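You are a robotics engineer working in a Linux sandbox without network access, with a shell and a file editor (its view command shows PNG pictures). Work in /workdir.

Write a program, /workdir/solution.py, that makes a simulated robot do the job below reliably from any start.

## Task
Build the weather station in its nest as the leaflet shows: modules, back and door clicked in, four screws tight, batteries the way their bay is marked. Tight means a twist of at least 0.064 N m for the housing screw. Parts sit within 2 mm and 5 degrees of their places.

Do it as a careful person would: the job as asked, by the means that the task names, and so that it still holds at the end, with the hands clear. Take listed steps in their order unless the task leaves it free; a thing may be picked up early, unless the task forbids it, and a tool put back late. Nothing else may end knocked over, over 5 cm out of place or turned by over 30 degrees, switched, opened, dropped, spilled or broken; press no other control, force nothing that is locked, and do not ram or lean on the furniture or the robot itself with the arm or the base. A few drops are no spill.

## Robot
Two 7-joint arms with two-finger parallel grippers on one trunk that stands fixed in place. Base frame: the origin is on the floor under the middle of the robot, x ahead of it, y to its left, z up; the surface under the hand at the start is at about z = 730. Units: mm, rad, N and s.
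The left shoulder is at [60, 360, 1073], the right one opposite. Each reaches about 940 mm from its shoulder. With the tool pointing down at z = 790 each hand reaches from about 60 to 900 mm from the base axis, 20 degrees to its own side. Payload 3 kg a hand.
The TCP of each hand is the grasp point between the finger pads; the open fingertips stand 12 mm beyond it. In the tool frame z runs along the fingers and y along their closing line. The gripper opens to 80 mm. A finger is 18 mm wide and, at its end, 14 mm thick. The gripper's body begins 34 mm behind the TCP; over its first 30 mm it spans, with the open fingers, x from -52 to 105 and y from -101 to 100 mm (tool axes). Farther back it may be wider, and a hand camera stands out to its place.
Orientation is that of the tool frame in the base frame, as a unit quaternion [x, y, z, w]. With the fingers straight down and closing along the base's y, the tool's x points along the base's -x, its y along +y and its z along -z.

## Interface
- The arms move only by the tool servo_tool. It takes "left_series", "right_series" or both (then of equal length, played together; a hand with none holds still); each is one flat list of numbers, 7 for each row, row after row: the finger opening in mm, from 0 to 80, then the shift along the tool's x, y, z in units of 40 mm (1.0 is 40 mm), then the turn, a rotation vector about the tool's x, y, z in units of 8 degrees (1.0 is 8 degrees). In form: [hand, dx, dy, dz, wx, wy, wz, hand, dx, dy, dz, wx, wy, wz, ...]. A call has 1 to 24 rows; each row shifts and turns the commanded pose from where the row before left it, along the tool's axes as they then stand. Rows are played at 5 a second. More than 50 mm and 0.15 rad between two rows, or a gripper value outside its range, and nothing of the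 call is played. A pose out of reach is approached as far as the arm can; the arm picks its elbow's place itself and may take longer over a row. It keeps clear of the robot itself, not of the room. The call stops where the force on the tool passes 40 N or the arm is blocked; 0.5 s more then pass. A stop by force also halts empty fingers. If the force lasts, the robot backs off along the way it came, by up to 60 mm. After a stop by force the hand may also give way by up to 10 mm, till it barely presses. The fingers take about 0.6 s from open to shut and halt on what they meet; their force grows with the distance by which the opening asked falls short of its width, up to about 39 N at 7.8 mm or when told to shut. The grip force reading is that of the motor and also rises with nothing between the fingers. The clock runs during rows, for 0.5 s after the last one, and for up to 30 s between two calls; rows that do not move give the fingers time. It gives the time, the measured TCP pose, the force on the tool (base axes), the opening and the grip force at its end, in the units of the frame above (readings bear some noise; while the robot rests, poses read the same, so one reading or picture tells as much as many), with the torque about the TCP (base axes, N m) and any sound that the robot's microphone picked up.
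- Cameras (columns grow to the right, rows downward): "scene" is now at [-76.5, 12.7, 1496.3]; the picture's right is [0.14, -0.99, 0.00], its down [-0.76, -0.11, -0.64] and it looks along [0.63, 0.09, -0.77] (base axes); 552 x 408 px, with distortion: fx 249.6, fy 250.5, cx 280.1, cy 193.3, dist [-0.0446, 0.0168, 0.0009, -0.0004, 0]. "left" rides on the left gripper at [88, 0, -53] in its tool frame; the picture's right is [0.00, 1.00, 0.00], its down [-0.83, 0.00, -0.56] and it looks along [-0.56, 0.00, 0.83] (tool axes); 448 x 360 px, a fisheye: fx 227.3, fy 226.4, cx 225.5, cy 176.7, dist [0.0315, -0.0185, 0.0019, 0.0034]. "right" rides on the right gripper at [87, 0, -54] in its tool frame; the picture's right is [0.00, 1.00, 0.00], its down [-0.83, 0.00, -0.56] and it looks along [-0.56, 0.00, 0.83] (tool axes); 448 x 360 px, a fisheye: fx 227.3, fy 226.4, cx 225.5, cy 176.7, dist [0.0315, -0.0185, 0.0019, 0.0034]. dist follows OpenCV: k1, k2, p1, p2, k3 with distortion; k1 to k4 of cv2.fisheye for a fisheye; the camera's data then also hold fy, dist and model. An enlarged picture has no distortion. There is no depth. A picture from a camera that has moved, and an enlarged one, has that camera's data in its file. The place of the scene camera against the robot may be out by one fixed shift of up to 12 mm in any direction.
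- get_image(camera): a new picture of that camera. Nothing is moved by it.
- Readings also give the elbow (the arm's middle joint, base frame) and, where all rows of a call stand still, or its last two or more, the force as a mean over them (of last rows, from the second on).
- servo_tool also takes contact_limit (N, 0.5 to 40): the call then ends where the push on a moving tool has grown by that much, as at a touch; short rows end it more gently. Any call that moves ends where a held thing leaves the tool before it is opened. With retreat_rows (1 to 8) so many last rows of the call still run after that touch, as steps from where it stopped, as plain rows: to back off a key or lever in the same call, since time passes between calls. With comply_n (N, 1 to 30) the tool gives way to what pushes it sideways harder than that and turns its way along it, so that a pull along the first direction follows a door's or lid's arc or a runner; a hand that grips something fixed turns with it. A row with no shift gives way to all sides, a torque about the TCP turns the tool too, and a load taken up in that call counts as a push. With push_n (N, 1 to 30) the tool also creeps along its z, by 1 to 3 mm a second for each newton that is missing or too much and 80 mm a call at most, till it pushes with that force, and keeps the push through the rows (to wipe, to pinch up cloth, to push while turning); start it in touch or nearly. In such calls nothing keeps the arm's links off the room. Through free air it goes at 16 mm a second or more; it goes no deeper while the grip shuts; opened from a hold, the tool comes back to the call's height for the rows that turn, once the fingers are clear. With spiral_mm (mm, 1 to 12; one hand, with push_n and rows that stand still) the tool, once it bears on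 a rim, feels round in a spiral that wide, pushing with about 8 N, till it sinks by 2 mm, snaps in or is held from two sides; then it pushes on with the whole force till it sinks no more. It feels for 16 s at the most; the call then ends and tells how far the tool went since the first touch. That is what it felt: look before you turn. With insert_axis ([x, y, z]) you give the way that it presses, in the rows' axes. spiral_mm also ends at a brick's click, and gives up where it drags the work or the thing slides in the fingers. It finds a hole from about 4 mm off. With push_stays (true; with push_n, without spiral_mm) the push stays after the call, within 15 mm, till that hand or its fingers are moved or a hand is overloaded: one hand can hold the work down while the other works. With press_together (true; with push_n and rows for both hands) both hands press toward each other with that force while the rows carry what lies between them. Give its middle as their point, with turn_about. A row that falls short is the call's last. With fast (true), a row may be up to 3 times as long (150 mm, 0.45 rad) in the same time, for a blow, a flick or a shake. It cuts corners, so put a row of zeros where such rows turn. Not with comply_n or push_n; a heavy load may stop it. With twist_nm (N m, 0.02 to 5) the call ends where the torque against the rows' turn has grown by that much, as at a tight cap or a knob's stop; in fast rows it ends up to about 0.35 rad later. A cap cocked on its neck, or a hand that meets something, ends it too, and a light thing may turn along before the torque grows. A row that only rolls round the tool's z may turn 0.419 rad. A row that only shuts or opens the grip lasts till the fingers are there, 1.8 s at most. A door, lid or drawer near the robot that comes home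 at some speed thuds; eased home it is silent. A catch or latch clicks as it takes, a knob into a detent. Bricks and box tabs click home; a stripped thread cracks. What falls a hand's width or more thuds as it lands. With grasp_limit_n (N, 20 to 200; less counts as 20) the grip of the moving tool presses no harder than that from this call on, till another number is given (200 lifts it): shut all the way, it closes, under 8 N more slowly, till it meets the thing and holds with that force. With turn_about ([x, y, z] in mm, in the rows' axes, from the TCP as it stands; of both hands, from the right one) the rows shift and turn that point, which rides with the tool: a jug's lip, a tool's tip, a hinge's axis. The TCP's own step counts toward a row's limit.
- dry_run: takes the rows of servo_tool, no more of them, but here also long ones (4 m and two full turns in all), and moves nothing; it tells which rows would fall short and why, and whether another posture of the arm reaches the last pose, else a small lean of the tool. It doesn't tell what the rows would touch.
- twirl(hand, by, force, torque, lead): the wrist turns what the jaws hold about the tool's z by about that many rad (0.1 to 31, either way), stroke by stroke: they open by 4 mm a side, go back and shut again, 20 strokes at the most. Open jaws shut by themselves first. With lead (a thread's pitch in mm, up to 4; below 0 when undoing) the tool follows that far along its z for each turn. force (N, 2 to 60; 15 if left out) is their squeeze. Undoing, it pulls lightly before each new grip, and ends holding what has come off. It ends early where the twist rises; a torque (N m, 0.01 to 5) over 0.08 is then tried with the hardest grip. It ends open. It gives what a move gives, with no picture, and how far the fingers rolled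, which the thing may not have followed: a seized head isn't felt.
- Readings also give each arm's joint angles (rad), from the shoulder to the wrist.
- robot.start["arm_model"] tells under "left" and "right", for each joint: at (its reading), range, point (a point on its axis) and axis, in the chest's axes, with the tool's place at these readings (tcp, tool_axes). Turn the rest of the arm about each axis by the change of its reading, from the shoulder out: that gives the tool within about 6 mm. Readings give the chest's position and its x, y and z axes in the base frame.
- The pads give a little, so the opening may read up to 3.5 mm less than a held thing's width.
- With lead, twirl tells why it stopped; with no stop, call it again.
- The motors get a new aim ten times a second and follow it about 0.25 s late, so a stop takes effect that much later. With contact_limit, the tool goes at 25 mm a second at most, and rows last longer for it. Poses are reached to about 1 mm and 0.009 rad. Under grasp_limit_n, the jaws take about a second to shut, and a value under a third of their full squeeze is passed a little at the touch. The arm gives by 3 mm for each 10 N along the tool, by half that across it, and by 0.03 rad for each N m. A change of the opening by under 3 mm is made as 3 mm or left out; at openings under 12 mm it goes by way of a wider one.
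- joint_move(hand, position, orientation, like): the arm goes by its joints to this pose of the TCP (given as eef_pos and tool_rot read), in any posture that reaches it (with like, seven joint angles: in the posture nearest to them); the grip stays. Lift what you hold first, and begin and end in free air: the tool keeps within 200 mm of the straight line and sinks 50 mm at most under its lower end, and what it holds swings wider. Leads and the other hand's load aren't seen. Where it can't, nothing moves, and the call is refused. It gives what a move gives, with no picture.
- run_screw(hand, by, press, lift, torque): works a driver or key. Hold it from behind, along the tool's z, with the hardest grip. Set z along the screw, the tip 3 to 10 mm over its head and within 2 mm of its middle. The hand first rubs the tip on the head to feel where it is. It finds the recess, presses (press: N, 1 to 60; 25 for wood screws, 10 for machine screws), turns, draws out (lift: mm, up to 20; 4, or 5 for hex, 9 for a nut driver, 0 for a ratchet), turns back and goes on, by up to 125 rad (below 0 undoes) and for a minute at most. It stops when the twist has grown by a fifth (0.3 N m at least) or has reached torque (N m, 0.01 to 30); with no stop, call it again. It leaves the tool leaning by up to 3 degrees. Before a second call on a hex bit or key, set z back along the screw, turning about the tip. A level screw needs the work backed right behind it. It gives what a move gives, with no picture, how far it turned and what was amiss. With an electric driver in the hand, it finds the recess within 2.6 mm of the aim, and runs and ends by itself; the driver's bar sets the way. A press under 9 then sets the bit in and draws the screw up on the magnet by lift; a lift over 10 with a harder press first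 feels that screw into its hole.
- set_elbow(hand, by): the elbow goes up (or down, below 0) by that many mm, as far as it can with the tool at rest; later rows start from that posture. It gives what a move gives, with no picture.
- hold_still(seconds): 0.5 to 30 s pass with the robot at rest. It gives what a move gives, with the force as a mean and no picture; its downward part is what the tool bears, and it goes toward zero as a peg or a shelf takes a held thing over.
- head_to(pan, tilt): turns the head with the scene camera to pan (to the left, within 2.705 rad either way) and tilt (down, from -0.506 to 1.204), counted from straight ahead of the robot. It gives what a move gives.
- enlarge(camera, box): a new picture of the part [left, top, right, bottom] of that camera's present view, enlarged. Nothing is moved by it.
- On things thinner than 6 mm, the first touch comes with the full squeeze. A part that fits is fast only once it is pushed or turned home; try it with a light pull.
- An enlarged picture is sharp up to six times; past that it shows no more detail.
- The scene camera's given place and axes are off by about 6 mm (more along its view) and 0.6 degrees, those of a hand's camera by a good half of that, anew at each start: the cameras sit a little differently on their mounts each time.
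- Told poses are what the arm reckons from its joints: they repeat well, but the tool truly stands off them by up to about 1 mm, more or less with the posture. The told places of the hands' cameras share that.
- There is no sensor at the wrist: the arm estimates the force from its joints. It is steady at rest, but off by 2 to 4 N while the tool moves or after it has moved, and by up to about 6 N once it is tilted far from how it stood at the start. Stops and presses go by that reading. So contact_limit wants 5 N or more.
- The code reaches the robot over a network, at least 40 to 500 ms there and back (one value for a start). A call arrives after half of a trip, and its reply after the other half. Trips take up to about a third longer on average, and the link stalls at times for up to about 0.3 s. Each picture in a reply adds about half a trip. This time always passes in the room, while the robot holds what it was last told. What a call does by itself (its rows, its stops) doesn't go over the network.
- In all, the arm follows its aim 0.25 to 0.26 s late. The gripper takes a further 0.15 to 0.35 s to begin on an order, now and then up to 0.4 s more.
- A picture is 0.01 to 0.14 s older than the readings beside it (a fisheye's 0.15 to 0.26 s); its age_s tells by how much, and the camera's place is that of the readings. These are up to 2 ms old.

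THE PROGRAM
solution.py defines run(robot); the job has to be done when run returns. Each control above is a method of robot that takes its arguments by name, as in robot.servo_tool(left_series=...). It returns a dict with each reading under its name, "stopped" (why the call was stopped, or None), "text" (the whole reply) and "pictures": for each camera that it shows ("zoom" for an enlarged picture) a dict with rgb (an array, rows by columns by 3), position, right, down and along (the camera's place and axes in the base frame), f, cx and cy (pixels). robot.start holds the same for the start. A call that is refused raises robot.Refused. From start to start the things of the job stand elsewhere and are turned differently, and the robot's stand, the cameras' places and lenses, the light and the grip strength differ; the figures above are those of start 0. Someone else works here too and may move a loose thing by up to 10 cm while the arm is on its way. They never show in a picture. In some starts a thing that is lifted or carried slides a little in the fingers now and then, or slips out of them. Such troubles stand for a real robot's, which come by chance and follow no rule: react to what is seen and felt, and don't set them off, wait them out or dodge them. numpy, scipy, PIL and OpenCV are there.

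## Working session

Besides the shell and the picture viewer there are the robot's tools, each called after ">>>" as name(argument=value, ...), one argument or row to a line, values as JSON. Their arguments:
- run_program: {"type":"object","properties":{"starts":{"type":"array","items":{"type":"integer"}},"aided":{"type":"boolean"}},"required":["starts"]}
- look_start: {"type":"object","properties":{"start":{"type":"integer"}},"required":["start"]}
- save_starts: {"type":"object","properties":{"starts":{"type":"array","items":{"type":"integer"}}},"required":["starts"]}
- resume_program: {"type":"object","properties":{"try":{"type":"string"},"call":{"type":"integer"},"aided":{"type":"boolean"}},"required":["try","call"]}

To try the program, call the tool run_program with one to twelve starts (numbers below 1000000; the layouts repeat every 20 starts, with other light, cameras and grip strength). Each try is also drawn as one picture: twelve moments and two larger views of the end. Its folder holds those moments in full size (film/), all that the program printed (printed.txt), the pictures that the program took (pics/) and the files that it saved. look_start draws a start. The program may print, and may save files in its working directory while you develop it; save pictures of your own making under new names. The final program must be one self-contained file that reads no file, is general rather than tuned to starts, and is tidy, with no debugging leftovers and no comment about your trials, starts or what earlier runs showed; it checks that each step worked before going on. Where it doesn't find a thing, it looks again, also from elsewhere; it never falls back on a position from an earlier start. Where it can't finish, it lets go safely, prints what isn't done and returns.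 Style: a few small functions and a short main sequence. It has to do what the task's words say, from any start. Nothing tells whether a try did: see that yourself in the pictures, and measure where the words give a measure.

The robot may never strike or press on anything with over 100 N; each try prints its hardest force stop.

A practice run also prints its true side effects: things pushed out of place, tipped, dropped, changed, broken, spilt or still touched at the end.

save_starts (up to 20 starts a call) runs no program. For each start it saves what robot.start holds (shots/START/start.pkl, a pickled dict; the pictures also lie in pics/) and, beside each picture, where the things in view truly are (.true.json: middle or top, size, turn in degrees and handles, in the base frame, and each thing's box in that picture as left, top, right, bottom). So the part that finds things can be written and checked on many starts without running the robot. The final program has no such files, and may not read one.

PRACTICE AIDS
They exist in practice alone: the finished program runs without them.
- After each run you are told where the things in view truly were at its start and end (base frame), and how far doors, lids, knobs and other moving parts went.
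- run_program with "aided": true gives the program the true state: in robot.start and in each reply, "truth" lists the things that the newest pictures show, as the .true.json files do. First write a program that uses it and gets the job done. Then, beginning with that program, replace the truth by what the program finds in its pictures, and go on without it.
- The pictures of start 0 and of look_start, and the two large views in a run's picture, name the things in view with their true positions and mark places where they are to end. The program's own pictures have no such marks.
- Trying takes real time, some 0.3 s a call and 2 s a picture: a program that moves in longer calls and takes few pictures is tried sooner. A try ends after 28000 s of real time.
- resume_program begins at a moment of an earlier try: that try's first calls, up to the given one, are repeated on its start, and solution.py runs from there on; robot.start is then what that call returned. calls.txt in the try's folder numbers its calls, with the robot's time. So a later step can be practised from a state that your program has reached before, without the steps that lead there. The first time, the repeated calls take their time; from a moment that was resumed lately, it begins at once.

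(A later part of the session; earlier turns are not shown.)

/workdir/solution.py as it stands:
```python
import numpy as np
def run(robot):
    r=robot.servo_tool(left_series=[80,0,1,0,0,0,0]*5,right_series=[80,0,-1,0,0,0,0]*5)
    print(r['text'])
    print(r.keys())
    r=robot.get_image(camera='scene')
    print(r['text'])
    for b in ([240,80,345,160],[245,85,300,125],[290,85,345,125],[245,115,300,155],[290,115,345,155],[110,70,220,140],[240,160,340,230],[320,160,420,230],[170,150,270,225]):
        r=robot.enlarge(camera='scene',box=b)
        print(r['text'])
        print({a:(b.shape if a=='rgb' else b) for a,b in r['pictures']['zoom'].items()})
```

View /workdir/runs/003_start0/film.png

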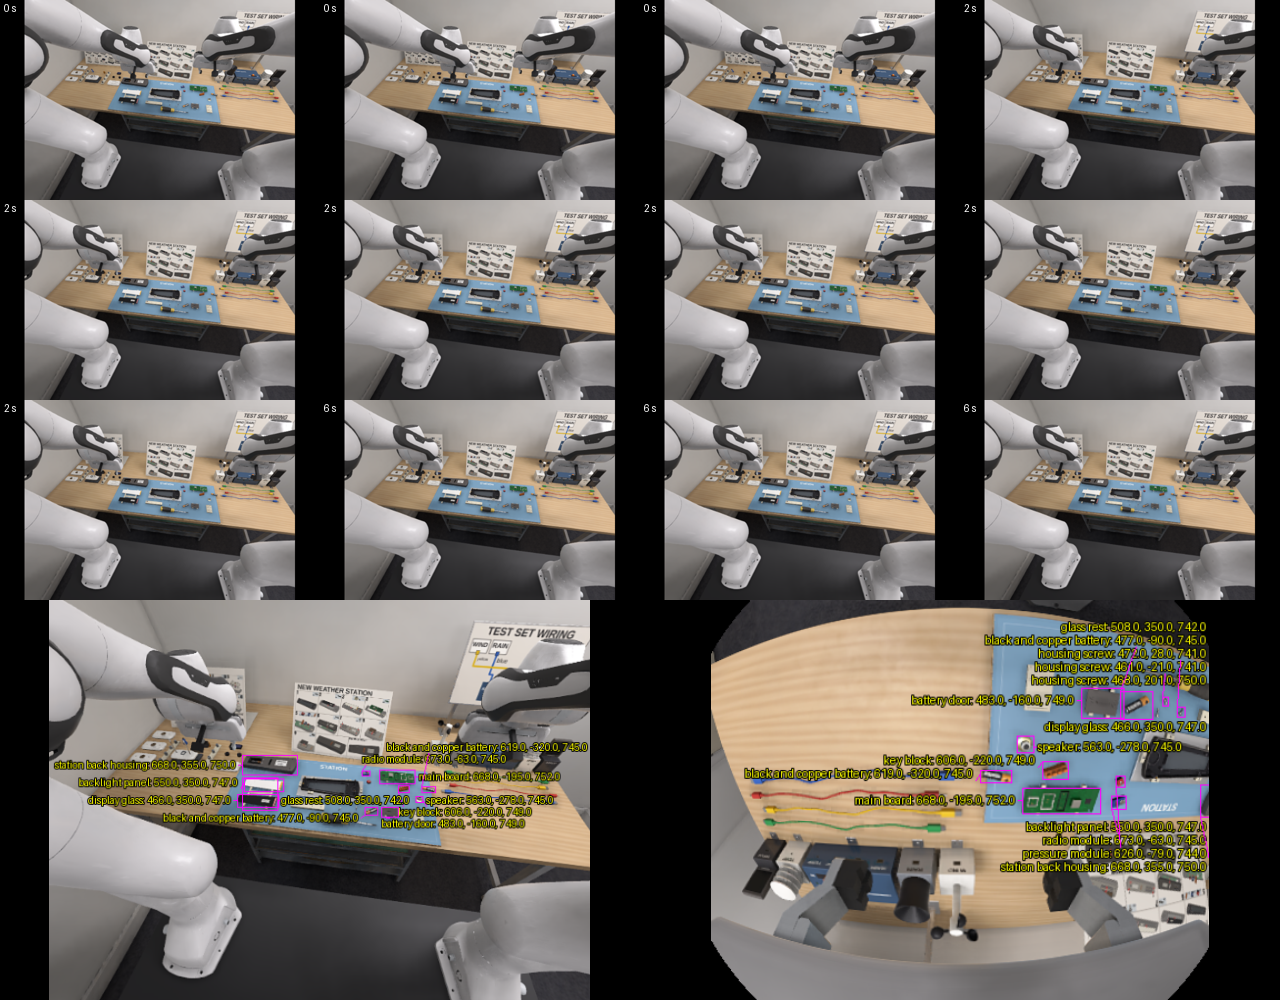

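```bash
cd /workdir; mkdir -p dev; cat > dev/mont.py <<'E'
import sys,cv2,numpy as np
def mont(files,out,cols=2,scale=1.0):
    ims=[cv2.imread(f) if isinstance(f,str) else f for f in files]
    ims=[cv2.resize(i,None,fx=scale,fy=scale,interpolation=cv2.INTER_CUBIC if scale>1 else cv2.INTER_AREA) for i in ims]
    h=max(i.shape[0] for i in ims);w=max(i.shape[1] for i in ims)
    rows=(len(ims)+cols-1)//cols
    M=np.zeros((rows*h,cols*w,3),np.uint8)
    for k,i in enumerate(ims):
        M[k//cols*h:k//cols*h+i.shape[0],k%cols*w:k%cols*w+i.shape[1]]=i
    cv2.imwrite(out,M)
if __name__=='__main__':
    mont(sys.argv[4:],sys.argv[1],int(sys.argv[2]),float(sys.argv[3]))
E
p=runs/003_start0/pics; python3 dev/mont.py dev/m.png 2 1.4 $p/00[4-7]_zoom.png;  python3 dev/mont.py dev/m2.png 2 1.3 $p/003_zoom.png $p/009_zoom.png $p/01[01]_zoom.png
```

```text
(no output)
```

View /workdir/dev/m.png

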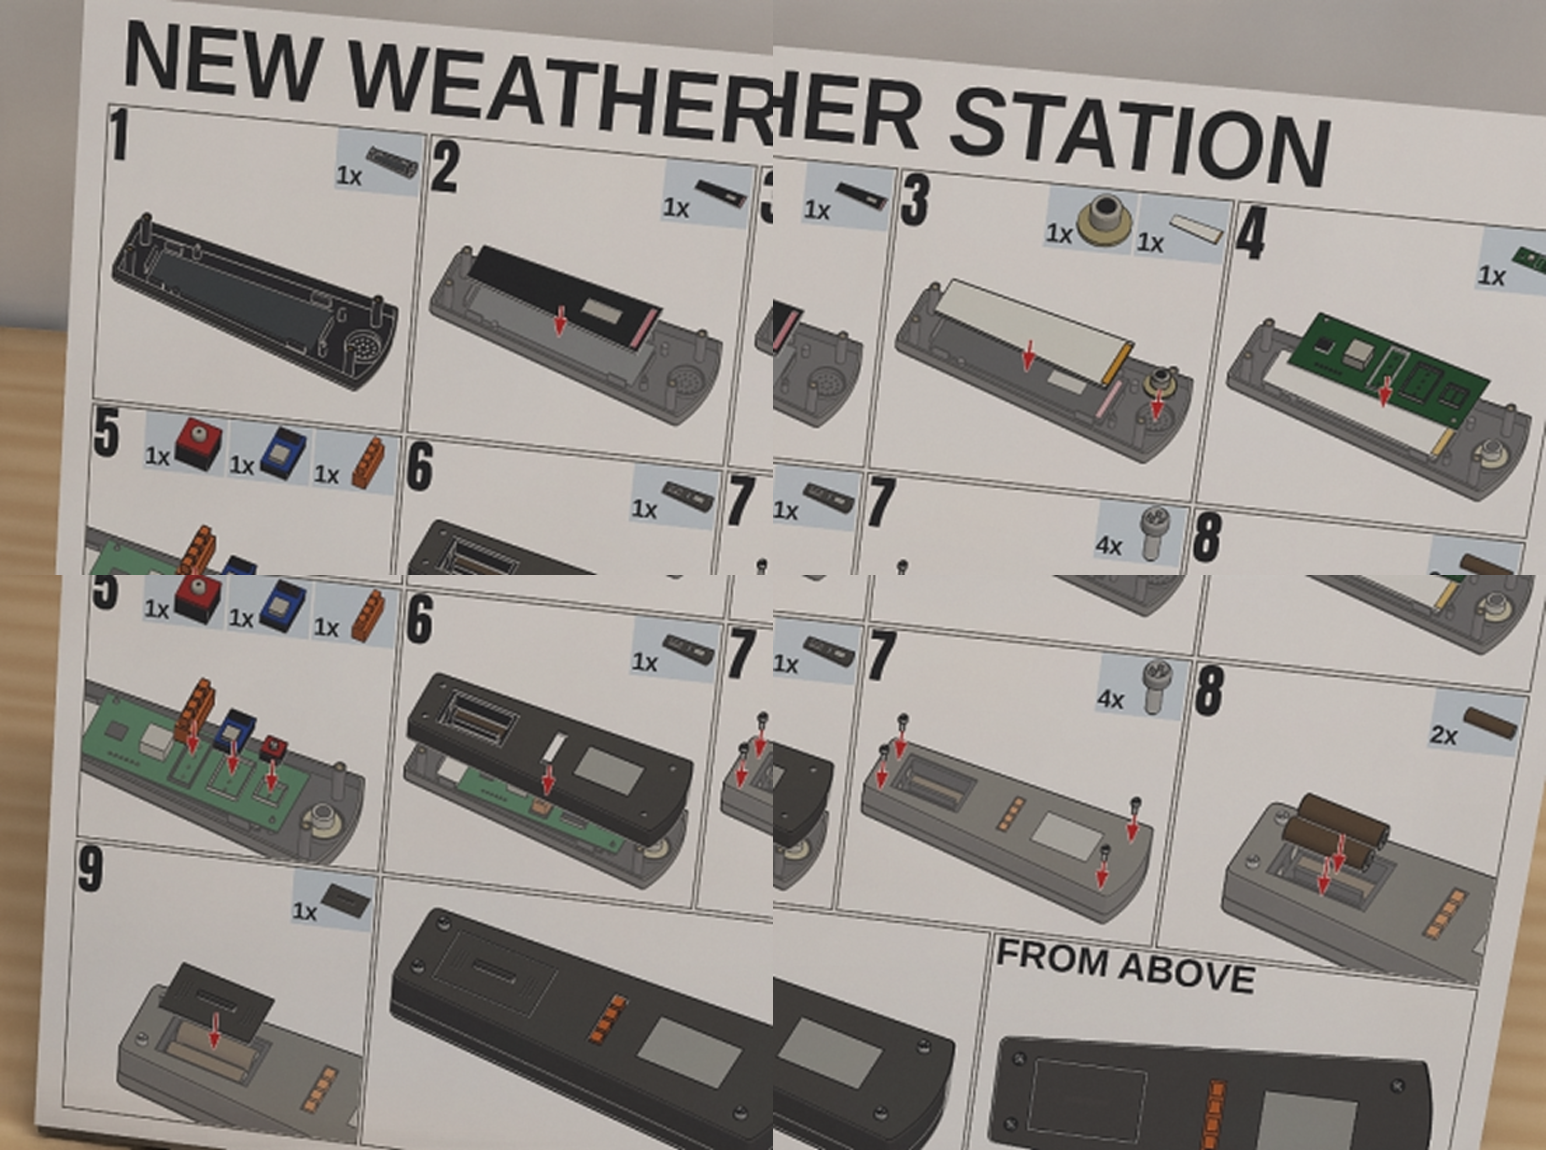

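View /workdir/dev/m2.png

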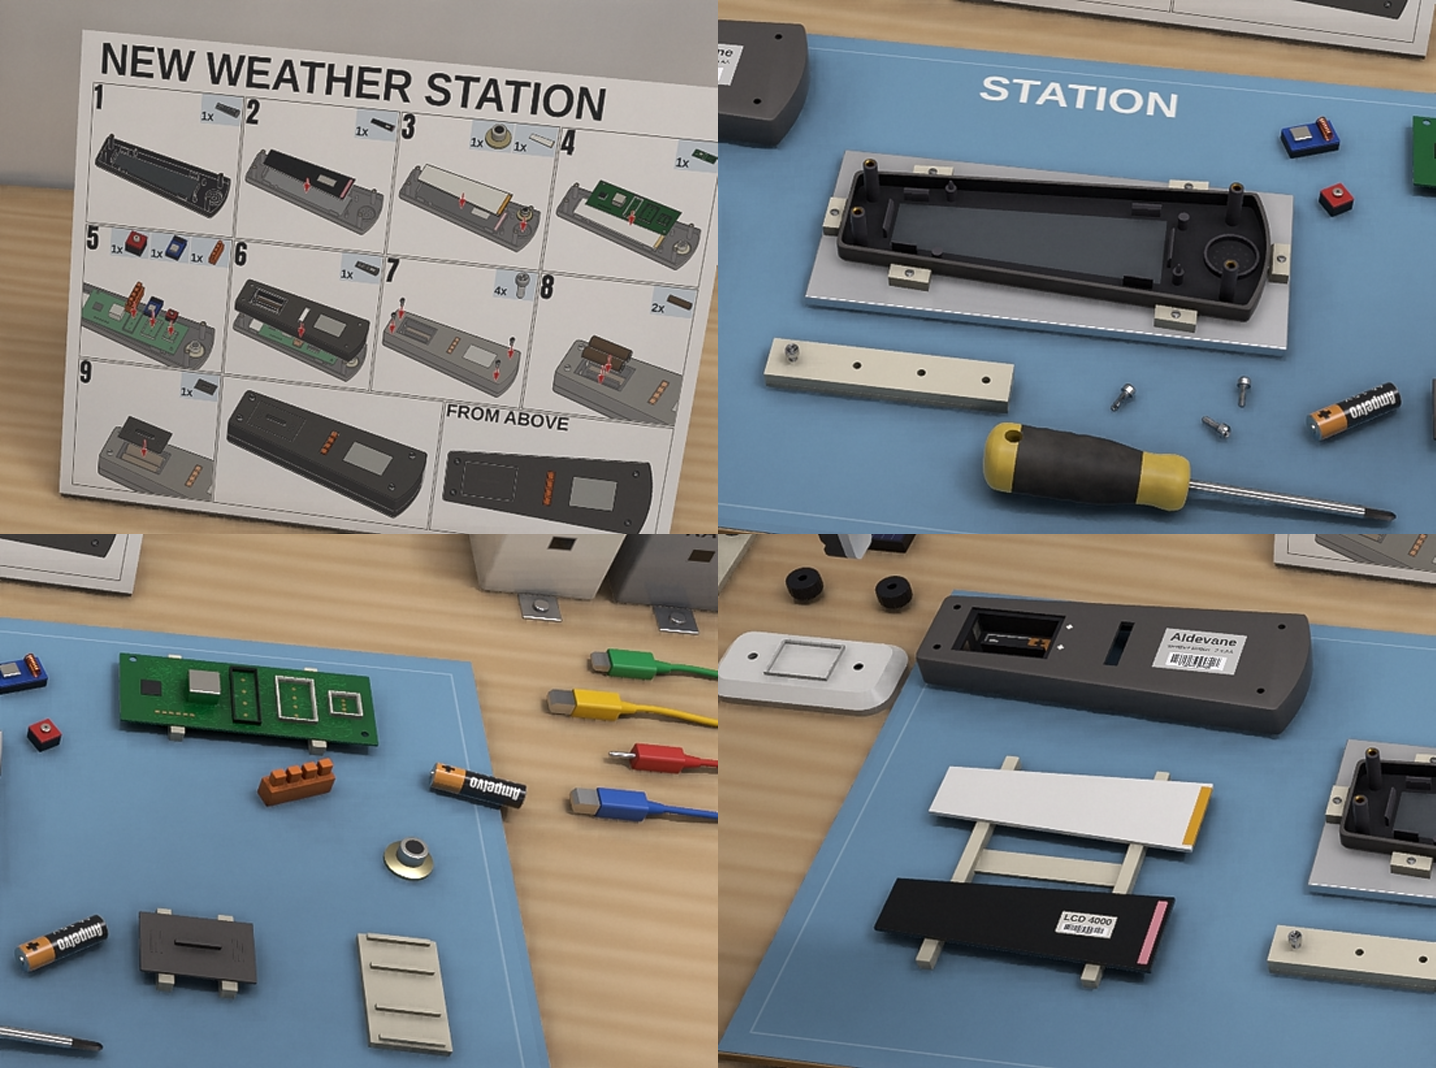

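```bash
cd /workdir; grep -v -E "backlight|glass rest|cover rest|board rest|battery door|main board|cradle|rack" truth.txt | sed -n '95,400p' | cut -c1-110
```

```text
    black and copper battery [711.0, -389.0, 745.0]  -88.0 0 
    cross screwdriver [518.0, -160.0, 753.0]  -90.0 0 {'handles': [[518.0, -104.0, 753.0]]}
    display glass [566.0, 200.0, 747.0]  -90.0 0 
    key block [644.0, -380.0, 749.0]  -76.0 0 
    pressure module [506.0, -499.0, 737.0]  100.0 90 
    radio module [799.0, -105.0, 745.0]  54.0 0 
    speaker [702.0, -443.0, 745.0]  -71.0 0 
    station back housing [768.0, 205.0, 750.0]  -90.0 0 
--- 9 [534.5, 152.5, 1087.2] [478.5, -294.2, 1024.6] [-0.089, 0.859] [0.1, 0.1, 1072.9]
    black and copper battery [411.0, -402.0, 745.0]  -148.0 60 
    black and copper battery [417.0, -324.0, 745.0]  68.0 0 
    cross screwdriver [418.0, -160.0, 753.0]  -90.0 0 {'handles': [[418.0, -104.0, 753.0]]}
    display glass [466.0, 200.0, 747.0]  -90.0 0 
    housing screw [479.0, -137.0, 741.0]  -100.0 80 
    key block [573.0, -375.0, 749.0]  -90.0 0 
    pressure module [702.0, -70.0, 744.0]  -157.0 0 
    radio module [639.0, -243.0, 745.0]  51.0 0 
    speaker [590.0, -437.0, 745.0]  44.0 0 
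    station back housing [668.0, 205.0, 750.0]  -90.0 0 
--- 10 [408.1, 44.5, 1063.0] [511.0, -400.2, 1012.1] [-0.108, 0.827] [0.0, -0.0, 1073.0]
    black and copper battery [455.0, -294.0, 745.0]  8.0 0 
    black and copper battery [583.0, -474.0, 745.0]  163.0 0 
    display glass [516.0, 200.0, 747.0]  -90.0 0 
    housing screw [518.0, 51.0, 750.0]  -90.0 0 
    key block [623.0, -375.0, 749.0]  -90.0 0 
    pressure module [735.0, -178.0, 744.0]  -56.0 0 
    radio module [640.0, -478.0, 745.0]  89.0 0 
    speaker [638.0, -421.0, 745.0]  41.0 0 
    station back housing [718.0, 205.0, 750.0]  -90.0 0 
--- 11 [493.6, 184.9, 1042.6] [595.8, -290.9, 1083.6] [-0.03, 0.845] [-0.1, -0.1, 1072.9]
    black and copper battery [554.0, -349.0, 742.0]  61.0 46 
    black and copper battery [700.0, -307.0, 745.0]  67.0 0 
    display glass [516.0, 350.0, 747.0]  -90.0 0 
    housing screw [517.0, 52.0, 741.0]  174.0 80 
    housing screw [518.0, 167.0, 750.0]  -90.0 0 
    housing screw [535.0, 17.0, 741.0]  -150.0 80 
    housing screw [543.0, 83.0, 741.0]  -150.0 80 
    key block [642.0, -266.0, 749.0]  -128.0 0 
    pressure module [531.0, -105.0, 744.0]  -27.0 0 
    radio module [443.0, -173.0, 745.0]  69.0 0 
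    speaker [561.0, -217.0, 745.0]  8.0 0 
    station back housing [718.0, 355.0, 750.0]  -90.0 0 
--- 12 [505.0, 178.9, 1065.6] [492.1, -183.9, 1015.7] [0.037, 0.934] [0.0, -0.1, 1073.1]
    black and copper battery [355.0, -372.0, 745.0]  -173.0 0 
    black and copper battery [623.0, -97.0, 745.0]  103.0 0 
    display glass [416.0, 300.0, 747.0]  -90.0 0 
    housing screw [418.0, 117.0, 750.0]  -90.0 0 
    housing screw [420.0, -45.0, 741.0]  -8.0 80 
    housing screw [429.0, 15.0, 741.0]  26.0 80 
    housing screw [439.0, -94.0, 741.0]  67.0 80 
    key block [551.0, -313.0, 749.0]  80.0 0 
    pressure module [657.0, -76.0, 744.0]  -27.0 0 
    radio module [469.0, -155.0, 745.0]  -98.0 0 
    speaker [498.0, -314.0, 745.0]  173.0 0 
    station back housing [618.0, 305.0, 750.0]  -90.0 0 
--- 13 [500.6, 308.2, 999.7] [507.0, -130.4, 993.3] [0.094, 0.876] [-0.1, 0.0, 1073.1]
    black and copper battery [415.0, -147.0, 745.0]  102.0 0 
    black and copper battery [594.0, -126.0, 745.0]  161.0 0 
    display glass [466.0, 400.0, 747.0]  -90.0 0 
    housing screw [468.0, 149.0, 750.0]  -90.0 0 
    housing screw [468.0, 251.0, 750.0]  -90.0 0 
    housing screw [477.0, 59.0, 741.0]  -79.0 80 
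    housing screw [484.0, 103.0, 741.0]  -123.0 80 
    key block [547.0, -175.0, 749.0]  135.0 0 
    pressure module [396.0, -207.0, 744.0]  173.0 0 
    radio module [519.0, -298.0, 742.0]  132.0 17 
    speaker [564.0, -251.0, 745.0]  79.0 0 
    station back housing [668.0, 405.0, 750.0]  -90.0 0 
--- 14 [555.7, 197.4, 981.1] [584.0, -320.1, 1024.7] [-0.012, 0.881] [0.0, -0.3, 1072.9]
    black and copper battery [370.0, -275.0, 745.0]  85.0 0 
    black and copper battery [403.0, -361.0, 745.0]  -13.0 0 
    display glass [466.0, 300.0, 747.0]  -90.0 0 
    housing screw [460.0, -3.0, 741.0]  -171.0 80 
    housing screw [468.0, 49.0, 750.0]  -90.0 0 
    housing screw [468.0, 151.0, 750.0]  -90.0 0 
    housing screw [491.0, 94.0, 741.0]  144.0 80 
    key block [573.0, -275.0, 749.0]  -90.0 0 
    pressure module [403.0, -221.0, 744.0]  -116.0 0 
    radio module [471.0, -149.0, 745.0]  -119.0 0 
    speaker [573.0, -335.0, 745.0]  -90.0 0 
    station back housing [668.0, 305.0, 750.0]  -90.0 0 
--- 15 [543.9, 220.9, 1048.4] [533.8, -235.9, 1003.3] [0.056, 0.846] [0.0, 0.1, 1072.9]
    black and copper battery [657.0, -415.0, 737.0]  -23.0 150 
    black and copper battery [694.0, -181.0, 745.0]  5.0 0 
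    cross screwdriver [518.0, -60.0, 753.0]  -90.0 0 {'handles': [[518.0, -3.0, 753.0]]}
    display glass [566.0, 300.0, 747.0]  -90.0 0 
    key block [636.0, -296.0, 749.0]  171.0 0 
    pressure module [499.0, -188.0, 744.0]  -148.0 0 
    radio module [607.0, -375.0, 745.0]  125.0 0 
    speaker [673.0, -335.0, 745.0]  -90.0 0 
    station back housing [794.0, 277.0, 750.0]  -91.0 0 
--- 16 [565.1, 159.9, 1012.2] [486.3, -249.0, 1058.3] [-0.002, 0.864] [-0.1, 0.1, 1073.0]
    black and copper battery [584.0, -236.0, 745.0]  -55.0 0 
    black and copper battery [621.0, -433.0, 745.0]  49.0 0 
    display glass [466.0, 250.0, 747.0]  -90.0 0 
    housing screw [454.0, -70.0, 741.0]  161.0 80 
    housing screw [475.0, -97.0, 741.0]  106.0 80 
    housing screw [483.0, -65.0, 741.0]  -43.0 80 
    housing screw [492.0, 92.0, 741.0]  128.0 80 
    key block [573.0, -325.0, 749.0]  -90.0 0 
    pressure module [673.0, -52.0, 744.0]  -39.0 0 
    radio module [722.0, -115.0, 745.0]  0.0 0 
    speaker [597.0, -380.0, 745.0]  -175.0 0 
    station back housing [668.0, 255.0, 750.0]  -90.0 0 
--- 17 [504.7, 275.2, 1077.9] [567.6, -197.5, 1001.4] [0.136, 0.838] [0.1, -0.1, 1073.0]
    black and copper battery [465.0, -142.0, 745.0]  109.0 0 
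    black and copper battery [466.0, -246.0, 745.0]  132.0 0 
    display glass [516.0, 400.0, 747.0]  -90.0 0 
    housing screw [516.0, 54.0, 741.0]  -67.0 80 
    housing screw [518.0, 183.0, 750.0]  -90.0 0 
    housing screw [538.0, 59.0, 741.0]  81.0 80 
    housing screw [544.0, 207.0, 741.0]  -92.0 80 
    key block [603.0, -191.0, 749.0]  -126.0 0 
    pressure module [547.0, -29.0, 744.0]  -121.0 0 
    radio module [724.0, 158.0, 745.0]  54.0 0 
    speaker [623.0, -235.0, 745.0]  -90.0 0 
    station back housing [718.0, 405.0, 750.0]  -90.0 0 
--- 18 [443.4, 290.9, 1023.9] [611.9, -192.2, 1066.4] [0.162, 0.853] [0.0, -0.1, 1073.1]
    black and copper battery [558.0, -313.0, 737.0]  -135.0 60 
    black and copper battery [633.0, -315.0, 737.0]  164.0 167 
    display glass [566.0, 400.0, 747.0]  -90.0 0 
    housing screw [568.0, 251.0, 750.0]  -90.0 0 
    housing screw [571.0, 33.0, 741.0]  -129.0 80 
    key block [673.0, -175.0, 749.0]  -90.0 0 
    pressure module [702.0, -107.0, 744.0]  115.0 0 
    radio module [785.0, 50.0, 745.0]  -94.0 0 
    speaker [664.0, -239.0, 745.0]  85.0 0 
    station back housing [768.0, 405.0, 750.0]  -90.0 0 
--- 19 [654.6, 156.4, 994.3] [553.0, -416.4, 1051.6] [-0.108, 0.827] [0.0, -0.1, 1072.9]
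    black and copper battery [458.0, -279.0, 745.0]  31.0 0 
    black and copper battery [743.0, -182.0, 745.0]  78.0 0 
    display glass [516.0, 250.0, 747.0]  -90.0 0 
    housing screw [518.0, -1.0, 750.0]  -90.0 0 
    housing screw [521.0, -130.0, 741.0]  28.0 80 
    housing screw [529.0, -57.0, 741.0]  -174.0 80 
    housing screw [535.0, -97.0, 741.0]  -179.0 80 
    key block [594.0, -324.0, 749.0]  -148.0 0 
    pressure module [423.0, -405.0, 744.0]  159.0 0 
    radio module [763.0, 64.0, 745.0]  -79.0 0 
    speaker [623.0, -385.0, 745.0]  -90.0 0 
    station back housing [718.0, 255.0, 750.0]  -90.0 0 
```

```bash
cd /workdir; python3 - <<'E'
import pickle,cv2,sys
sys.path.insert(0,'dev')
from mont import mont
ims=[]
for s in range(20):
    d=pickle.load(open(f'shots/{s}/start.pkl','rb'))
    im=d['pictures']['scene']['rgb'][...,::-1]
    print(s,im.shape,d['pictures']['scene']['f'],d['pictures']['scene']['position'],d['pictures']['left']['f'],d['pictures']['left']['rgb'].shape,d['pictures']['left']['model'], d['pictures']['right']['f'])
    ims.append(im[90:270,120:450].copy())
mont(ims[:10],'dev/m.png',3,1.7)
mont(ims[10:],'dev/m2.png',3,1.7)
E
```

```text
0 (408, 552, 3) 249.6 [ -76.5   12.7 1496.3] 227.3 (360, 448, 3) fisheye 227.3
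1 (408, 552, 3) 285.3 [ -73.1    5.5 1500.1] 227.3 (360, 448, 3) fisheye 227.3
2 (408, 552, 3) 268.4 [ -77.6   -7.3 1494.2] 227.3 (360, 448, 3) fisheye 227.3
3 (408, 552, 3) 272.0 [ -75.1  -15.6 1498.8] 227.3 (360, 448, 3) fisheye 227.3
4 (408, 552, 3) 249.8 [ -72.5   -9.5 1501.3] 227.3 (360, 448, 3) fisheye 227.3
5 (408, 552, 3) 239.2 [ -71.9  -12.2 1502.8] 227.3 (360, 448, 3) fisheye 227.3
6 (408, 552, 3) 233.9 [ -73.3  -10.8 1500.3] 227.3 (360, 448, 3) fisheye 227.3
7 (408, 552, 3) 282.4 [ -75.2    9.4 1497.6] 227.3 (360, 448, 3) fisheye 227.3
8 (408, 552, 3) 290.9 [ -73.4  -16.6 1501.5] 227.3 (360, 448, 3) fisheye 227.3
9 (408, 552, 3) 223.9 [ -75.    -8.  1497.7] 227.3 (360, 448, 3) fisheye 227.3
10 (408, 552, 3) 305.2 [ -73.1   -9.9 1500.6] 227.3 (360, 448, 3) fisheye 227.3
11 (408, 552, 3) 223.2 [ -73.7   -2.6 1498.9] 227.3 (360, 448, 3) fisheye 227.3
12 (408, 552, 3) 307.6 [ -79.9    3.  1491.1] 227.3 (360, 448, 3) fisheye 227.3
13 (408, 552, 3) 302.6 [ -76.2    8.4 1496.2] 227.3 (360, 448, 3) fisheye 227.3
14 (408, 552, 3) 286.0 [-7.6100e+01 -1.2000e+00  1.4957e+03] 227.3 (360, 448, 3) fisheye 227.3
15 (408, 552, 3) 248.6 [ -73.9    5.  1498.8] 227.3 (360, 448, 3) fisheye 227.3
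16 (408, 552, 3) 273.9 [-7.4900e+01 -3.0000e-01  1.4973e+03] 227.3 (360, 448, 3) fisheye 227.3
17 (408, 552, 3) 254.3 [ -74.1   12.2 1499.5] 227.3 (360, 448, 3) fisheye 227.3
18 (408, 552, 3) 233.0 [ -75.4   14.5 1498.3] 227.3 (360, 448, 3) fisheye 227.3
19 (408, 552, 3) 278.4 [ -73.1   -9.9 1500.6] 227.3 (360, 448, 3) fisheye 227.3
```

View /workdir/dev/m.png

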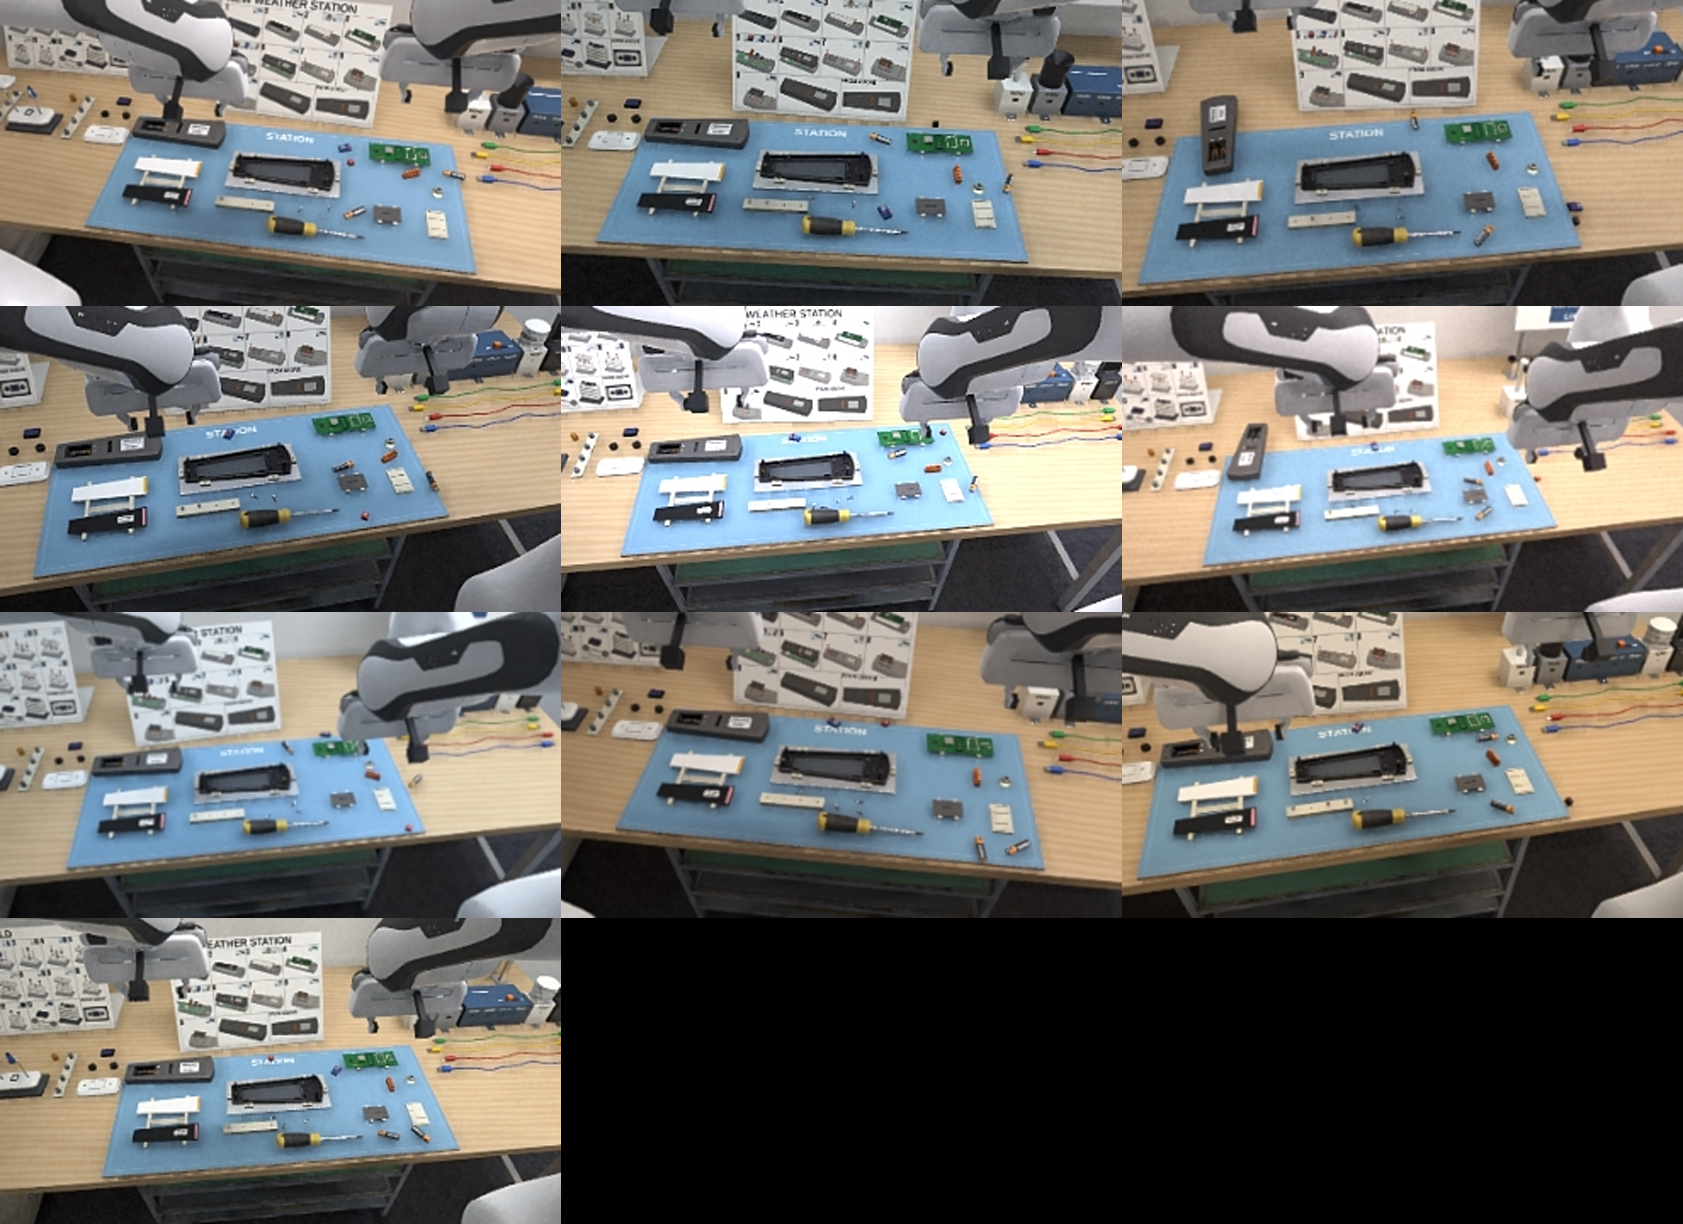

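```bash
cd /workdir; cat > dev/lib0.py <<'E'
import numpy as np, cv2, time
from scipy.spatial.transform import Rotation as Rot
DOWN=np.diag([-1.,1,-1])
def rz(a): return Rot.from_euler('z',a,degrees=True).as_matrix()
def ry(a): return Rot.from_euler('y',a,degrees=True).as_matrix()
def rx(a): return Rot.from_euler('x',a,degrees=True).as_matrix()
class Arm:
    def __init__(s,robot,name):
        s.robot,s.name=robot,name; s.open=80; s.take(robot.start)
        s.open=min(80,round(s.r[name+'_opening']))
    def take(s,r):
        s.r=r; n=s.name
        s.p=np.array(r[n+'_eef_pos']); s.R=Rot.from_quat(r[n+'_tool_rot']).as_matrix()
        s.f=np.array(r[n+'_contact_force']); s.w=r[n+'_opening']
        return r
    def rows(s,p,R,step=40,ang=7.5):
        rv=Rot.from_matrix(s.R.T@R).as_rotvec()
        n=max(1,int(np.ceil(max(np.linalg.norm(p-s.p)/step,np.degrees(np.linalg.norm(rv))/ang))))
        out=[]
        for i in range(n):
            Ri=s.R@Rot.from_rotvec(rv*i/n).as_matrix()
            out.append([s.open,*(Ri.T@(p-s.p)/n/40),*(np.degrees(rv)/n/8)])
        return out
    def play(s,rows,**kw):
        return s.take(s.robot.servo_tool(**{s.name+'_series':[float(v) for r in rows for v in r]},**kw))
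    def go(s,p,R=None,step=40,ang=7.5,**kw):
        p=np.array(p,float); R=s.R if R is None else R
        rows=s.rows(p,R,step,ang)
        for k in range(0,len(rows),24):
            r=s.play(rows[k:k+24],**kw)
            if r['stopped']: print('STOP',r['stopped']); break
        return r
    def grip(s,w,**kw):
        s.open=w
        return s.play([[w,0,0,0,0,0,0]],**kw)
    def err(s,p,R):
        return np.round(s.p-p,2),np.round(np.degrees(Rot.from_matrix(s.R@R.T).as_rotvec()),2)
    def look(s,pt,dist,R):
        s.go(np.array(pt)-R@(np.array([88,0,-53])+dist*np.array([-.56,0,.828])),R)
    def zoom(s,pt,half):
        c=np.array([88,0,-53]); d=s.R.T@(np.array(pt)-s.p)-c
        x,y,z=d@[0,1,0],d@[-.828,0,-.56],d@[-.56,0,.828]
        r=np.hypot(x,y)+1e-9; th=np.arctan2(r,z); th=th*(1+.0315*th**2-.0185*th**4)
        u,v=225.5+227.3*th*x/r,176.7+226.4*th*y/r
        h=227*np.arctan(half/np.linalg.norm(d))
        b=[int(max(0,u-h)),int(max(0,v-h*.8)),int(min(448,u+h)),int(min(360,v+h*.8))]
        return s.robot.enlarge(camera=s.name,box=b)
E
cat dev/lib0.py - > solution.py <<'E'
def run(robot):
    L,Rr=Arm(robot,'left'),Arm(robot,'right')
    t=time.time()
    R=DOWN@ry(34)
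    print(R@[-.56,0,.828])
    Rr.go([450,-350,1050])
    N=np.array([568,75,750.])
    for dy in (-80,0,80):
        L.look(N+[0,dy,0],200,R); print(L.p, time.time()-t)
        L.zoom(N+[0,dy,0],60)
    robot.get_image(camera='left')
    for dy in (-80,80):
        L.look(N+[0,dy,0],200,DOWN)
        L.zoom(N+[0,dy,0],60)
    robot.get_image(camera='left')
    for pt,h in (([468,200,750],15),([468,150,745],75),([466,350,749],95),([550,350,749],95),([668,420,762],60),([668,290,762],60)):
        L.look(pt,200,R); L.zoom(pt,h)
    L.go([450,400,1000],DOWN)
    for pt,h in (([668,-160,750],50),([668,-230,750],50),([673,-63,745],25),([626,-79,745],20),([606,-220,750],30),([563,-278,745],20),([483,-160,749],40),([477,-90,745],35),([472,28,741],14),([418,0,750],70),([418,-100,750],70)):
        Rr.look(pt,170,R); Rr.zoom(pt,h)
    for pt,h in (([673,-63,745],25),([626,-79,745],20),([606,-220,750],30),([563,-278,745],20),([483,-160,749],40)):
        Rr.look(pt,170,DOWN@ry(-10)); Rr.zoom(pt,h)
    Rr.go([500,-200,900],DOWN)
    for k in range(3):
        Rr.go([500,-200,900],DOWN); print(Rr.err([500,-200,900],DOWN))
    for w in (80,40,0):
        Rr.grip(w); print(Rr.w)
        robot.enlarge(camera='right',box=[120,170,330,340])
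    print(time.time()-t)
E
```

```text
(no output)
```

>>> run_program(
  starts=[0],
  aided=true,
)

```text
start 0: the program ran to its end; ended at 73 s after 68 calls; force stops 0; side effects: none; picture: runs/004_start0/film.png
truly, at the start (base frame, mm): display glass middle [466.0, 350.0, 747.0], turned -90.0 degrees; backlight panel middle [550.0, 350.0, 747.0], turned -90.0 degrees; speaker middle [563.0, -278.0, 745.0], turned -109.0 degrees; main board middle [668.0, -195.0, 752.0], turned -90.0 degrees; key block middle [606.0, -220.0, 749.0], turned 24.0 degrees; radio module middle [673.0, -63.0, 745.0], turned -158.0 degrees; pressure module middle [626.0, -79.0, 744.0], turned 35.0 degrees; station back housing middle [668.0, 355.0, 750.0], turned -90.0 degrees; housing screw middle [461.0, -21.0, 741.0], turned 53.0 degrees; housing screw middle [472.0, 28.0, 741.0], turned 149.0 degrees; housing screw middle [484.0, -34.0, 741.0], turned 178.0 degrees; battery door middle [483.0, -160.0, 749.0], turned -90.0 degrees; black and copper battery middle [477.0, -90.0, 745.0], turned 123.0 degrees; black and copper battery middle [619.0, -320.0, 745.0], turned 78.0 degrees; screw rack middle [468.0, 150.0, 743.0], turned 0.0 degrees; glass rest middle [508.0, 350.0, 742.0], turned -90.0 degrees
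truly, at the end (base frame, mm): display glass middle [466.0, 350.0, 747.0], turned -90.0 degrees; backlight panel middle [550.0, 350.0, 747.0], turned -90.0 degrees; speaker middle [563.0, -278.0, 745.0], turned -109.0 degrees; main board middle [668.0, -195.0, 752.0], turned -90.0 degrees; key block middle [606.0, -220.0, 749.0], turned 24.0 degrees; radio module middle [673.0, -63.0, 745.0], turned -158.0 degrees; pressure module middle [626.0, -79.0, 744.0], turned 35.0 degrees; station back housing middle [668.0, 355.0, 750.0], turned -90.0 degrees; housing screw middle [468.0, 201.0, 750.0], turned -90.0 degrees; housing screw middle [461.0, -21.0, 741.0], turned 53.0 degrees; housing screw middle [472.0, 28.0, 741.0], turned 149.0 degrees; housing screw middle [484.0, -34.0, 741.0], turned 178.0 degrees; battery door middle [483.0, -160.0, 749.0], turned -90.0 degrees; black and copper battery middle [477.0, -90.0, 745.0], turned 123.0 degrees; black and copper battery middle [619.0, -320.0, 745.0], turned 78.0 degrees; cover rest middle [483.0, -160.0, 742.0], turned -90.0 degrees
[ 0.00124932  0.         -0.99959114]
[611.8  -4.7 857.8] 1.7508881092071533
[610.5  74.7 855.6] 3.020822286605835
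[610.2 154.8 856.9] 4.353276968002319
(array([ 0.5,  0.3, -0.9]), array([-0.34, -0.34, -0.11]))
(array([ 0.9, -0.1,  0.4]), array([ 0.23,  0.23, -0.23]))
(array([-0.6,  0.5,  0.5]), array([-0.34, -0.34, -0.23]))
80.1
40.0
0.0
49.53398513793945
```

```bash
cd /workdir; ls runs/004*/pics | grep png | tr '\n' ' '
```

```text
000_left.png 000_right.png 000_scene.png 003_zoom.png 006_zoom.png 008_zoom.png 009_left.png 011_zoom.png 014_zoom.png 015_left.png 017_zoom.png 020_zoom.png 022_zoom.png 025_zoom.png 027_zoom.png 030_zoom.png 034_zoom.png 036_zoom.png 038_zoom.png 041_zoom.png 043_zoom.png 045_zoom.png 048_zoom.png 050_zoom.png 052_zoom.png 055_zoom.png 057_zoom.png 059_zoom.png 062_zoom.png 064_zoom.png 066_zoom.png 069_zoom.png 076_zoom.png 078_zoom.png 080_zoom.png 
```

```bash
cd /workdir; p=runs/004_start0/pics; f=($(ls $p/*_zoom.png)); python3 dev/mont.py dev/m.png 3 1.25 ${f[@]:0:11} $p/015_left.png;  python3 dev/mont.py dev/m2.png 4 1.0 ${f[@]:11:20}; cat $p/003_zoom.json; head -12 runs/004_start0/calls.txt
```

```text
{"position": [568.6, -4.2, 950.0], "right": [0.0042, 1.0, 0.0008], "down": [1.0, -0.0042, -0.0], "along": [-0.0, 0.0008, -1.0], "f": 744.0, "cx": 227.4, "cy": 228.0, "age_s": 0.228}1 1.7 s servo_tool
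2 4.1 s servo_tool
3 4.4 s enlarge
4 5.7 s servo_tool
5 6.1 s enlarge
6 7.6 s servo_tool
7 8.0 s enlarge
8 8.4 s get_image
9 10.7 s servo_tool
10 11.0 s enlarge
11 12.7 s servo_tool
12 13.0 s enlarge
```

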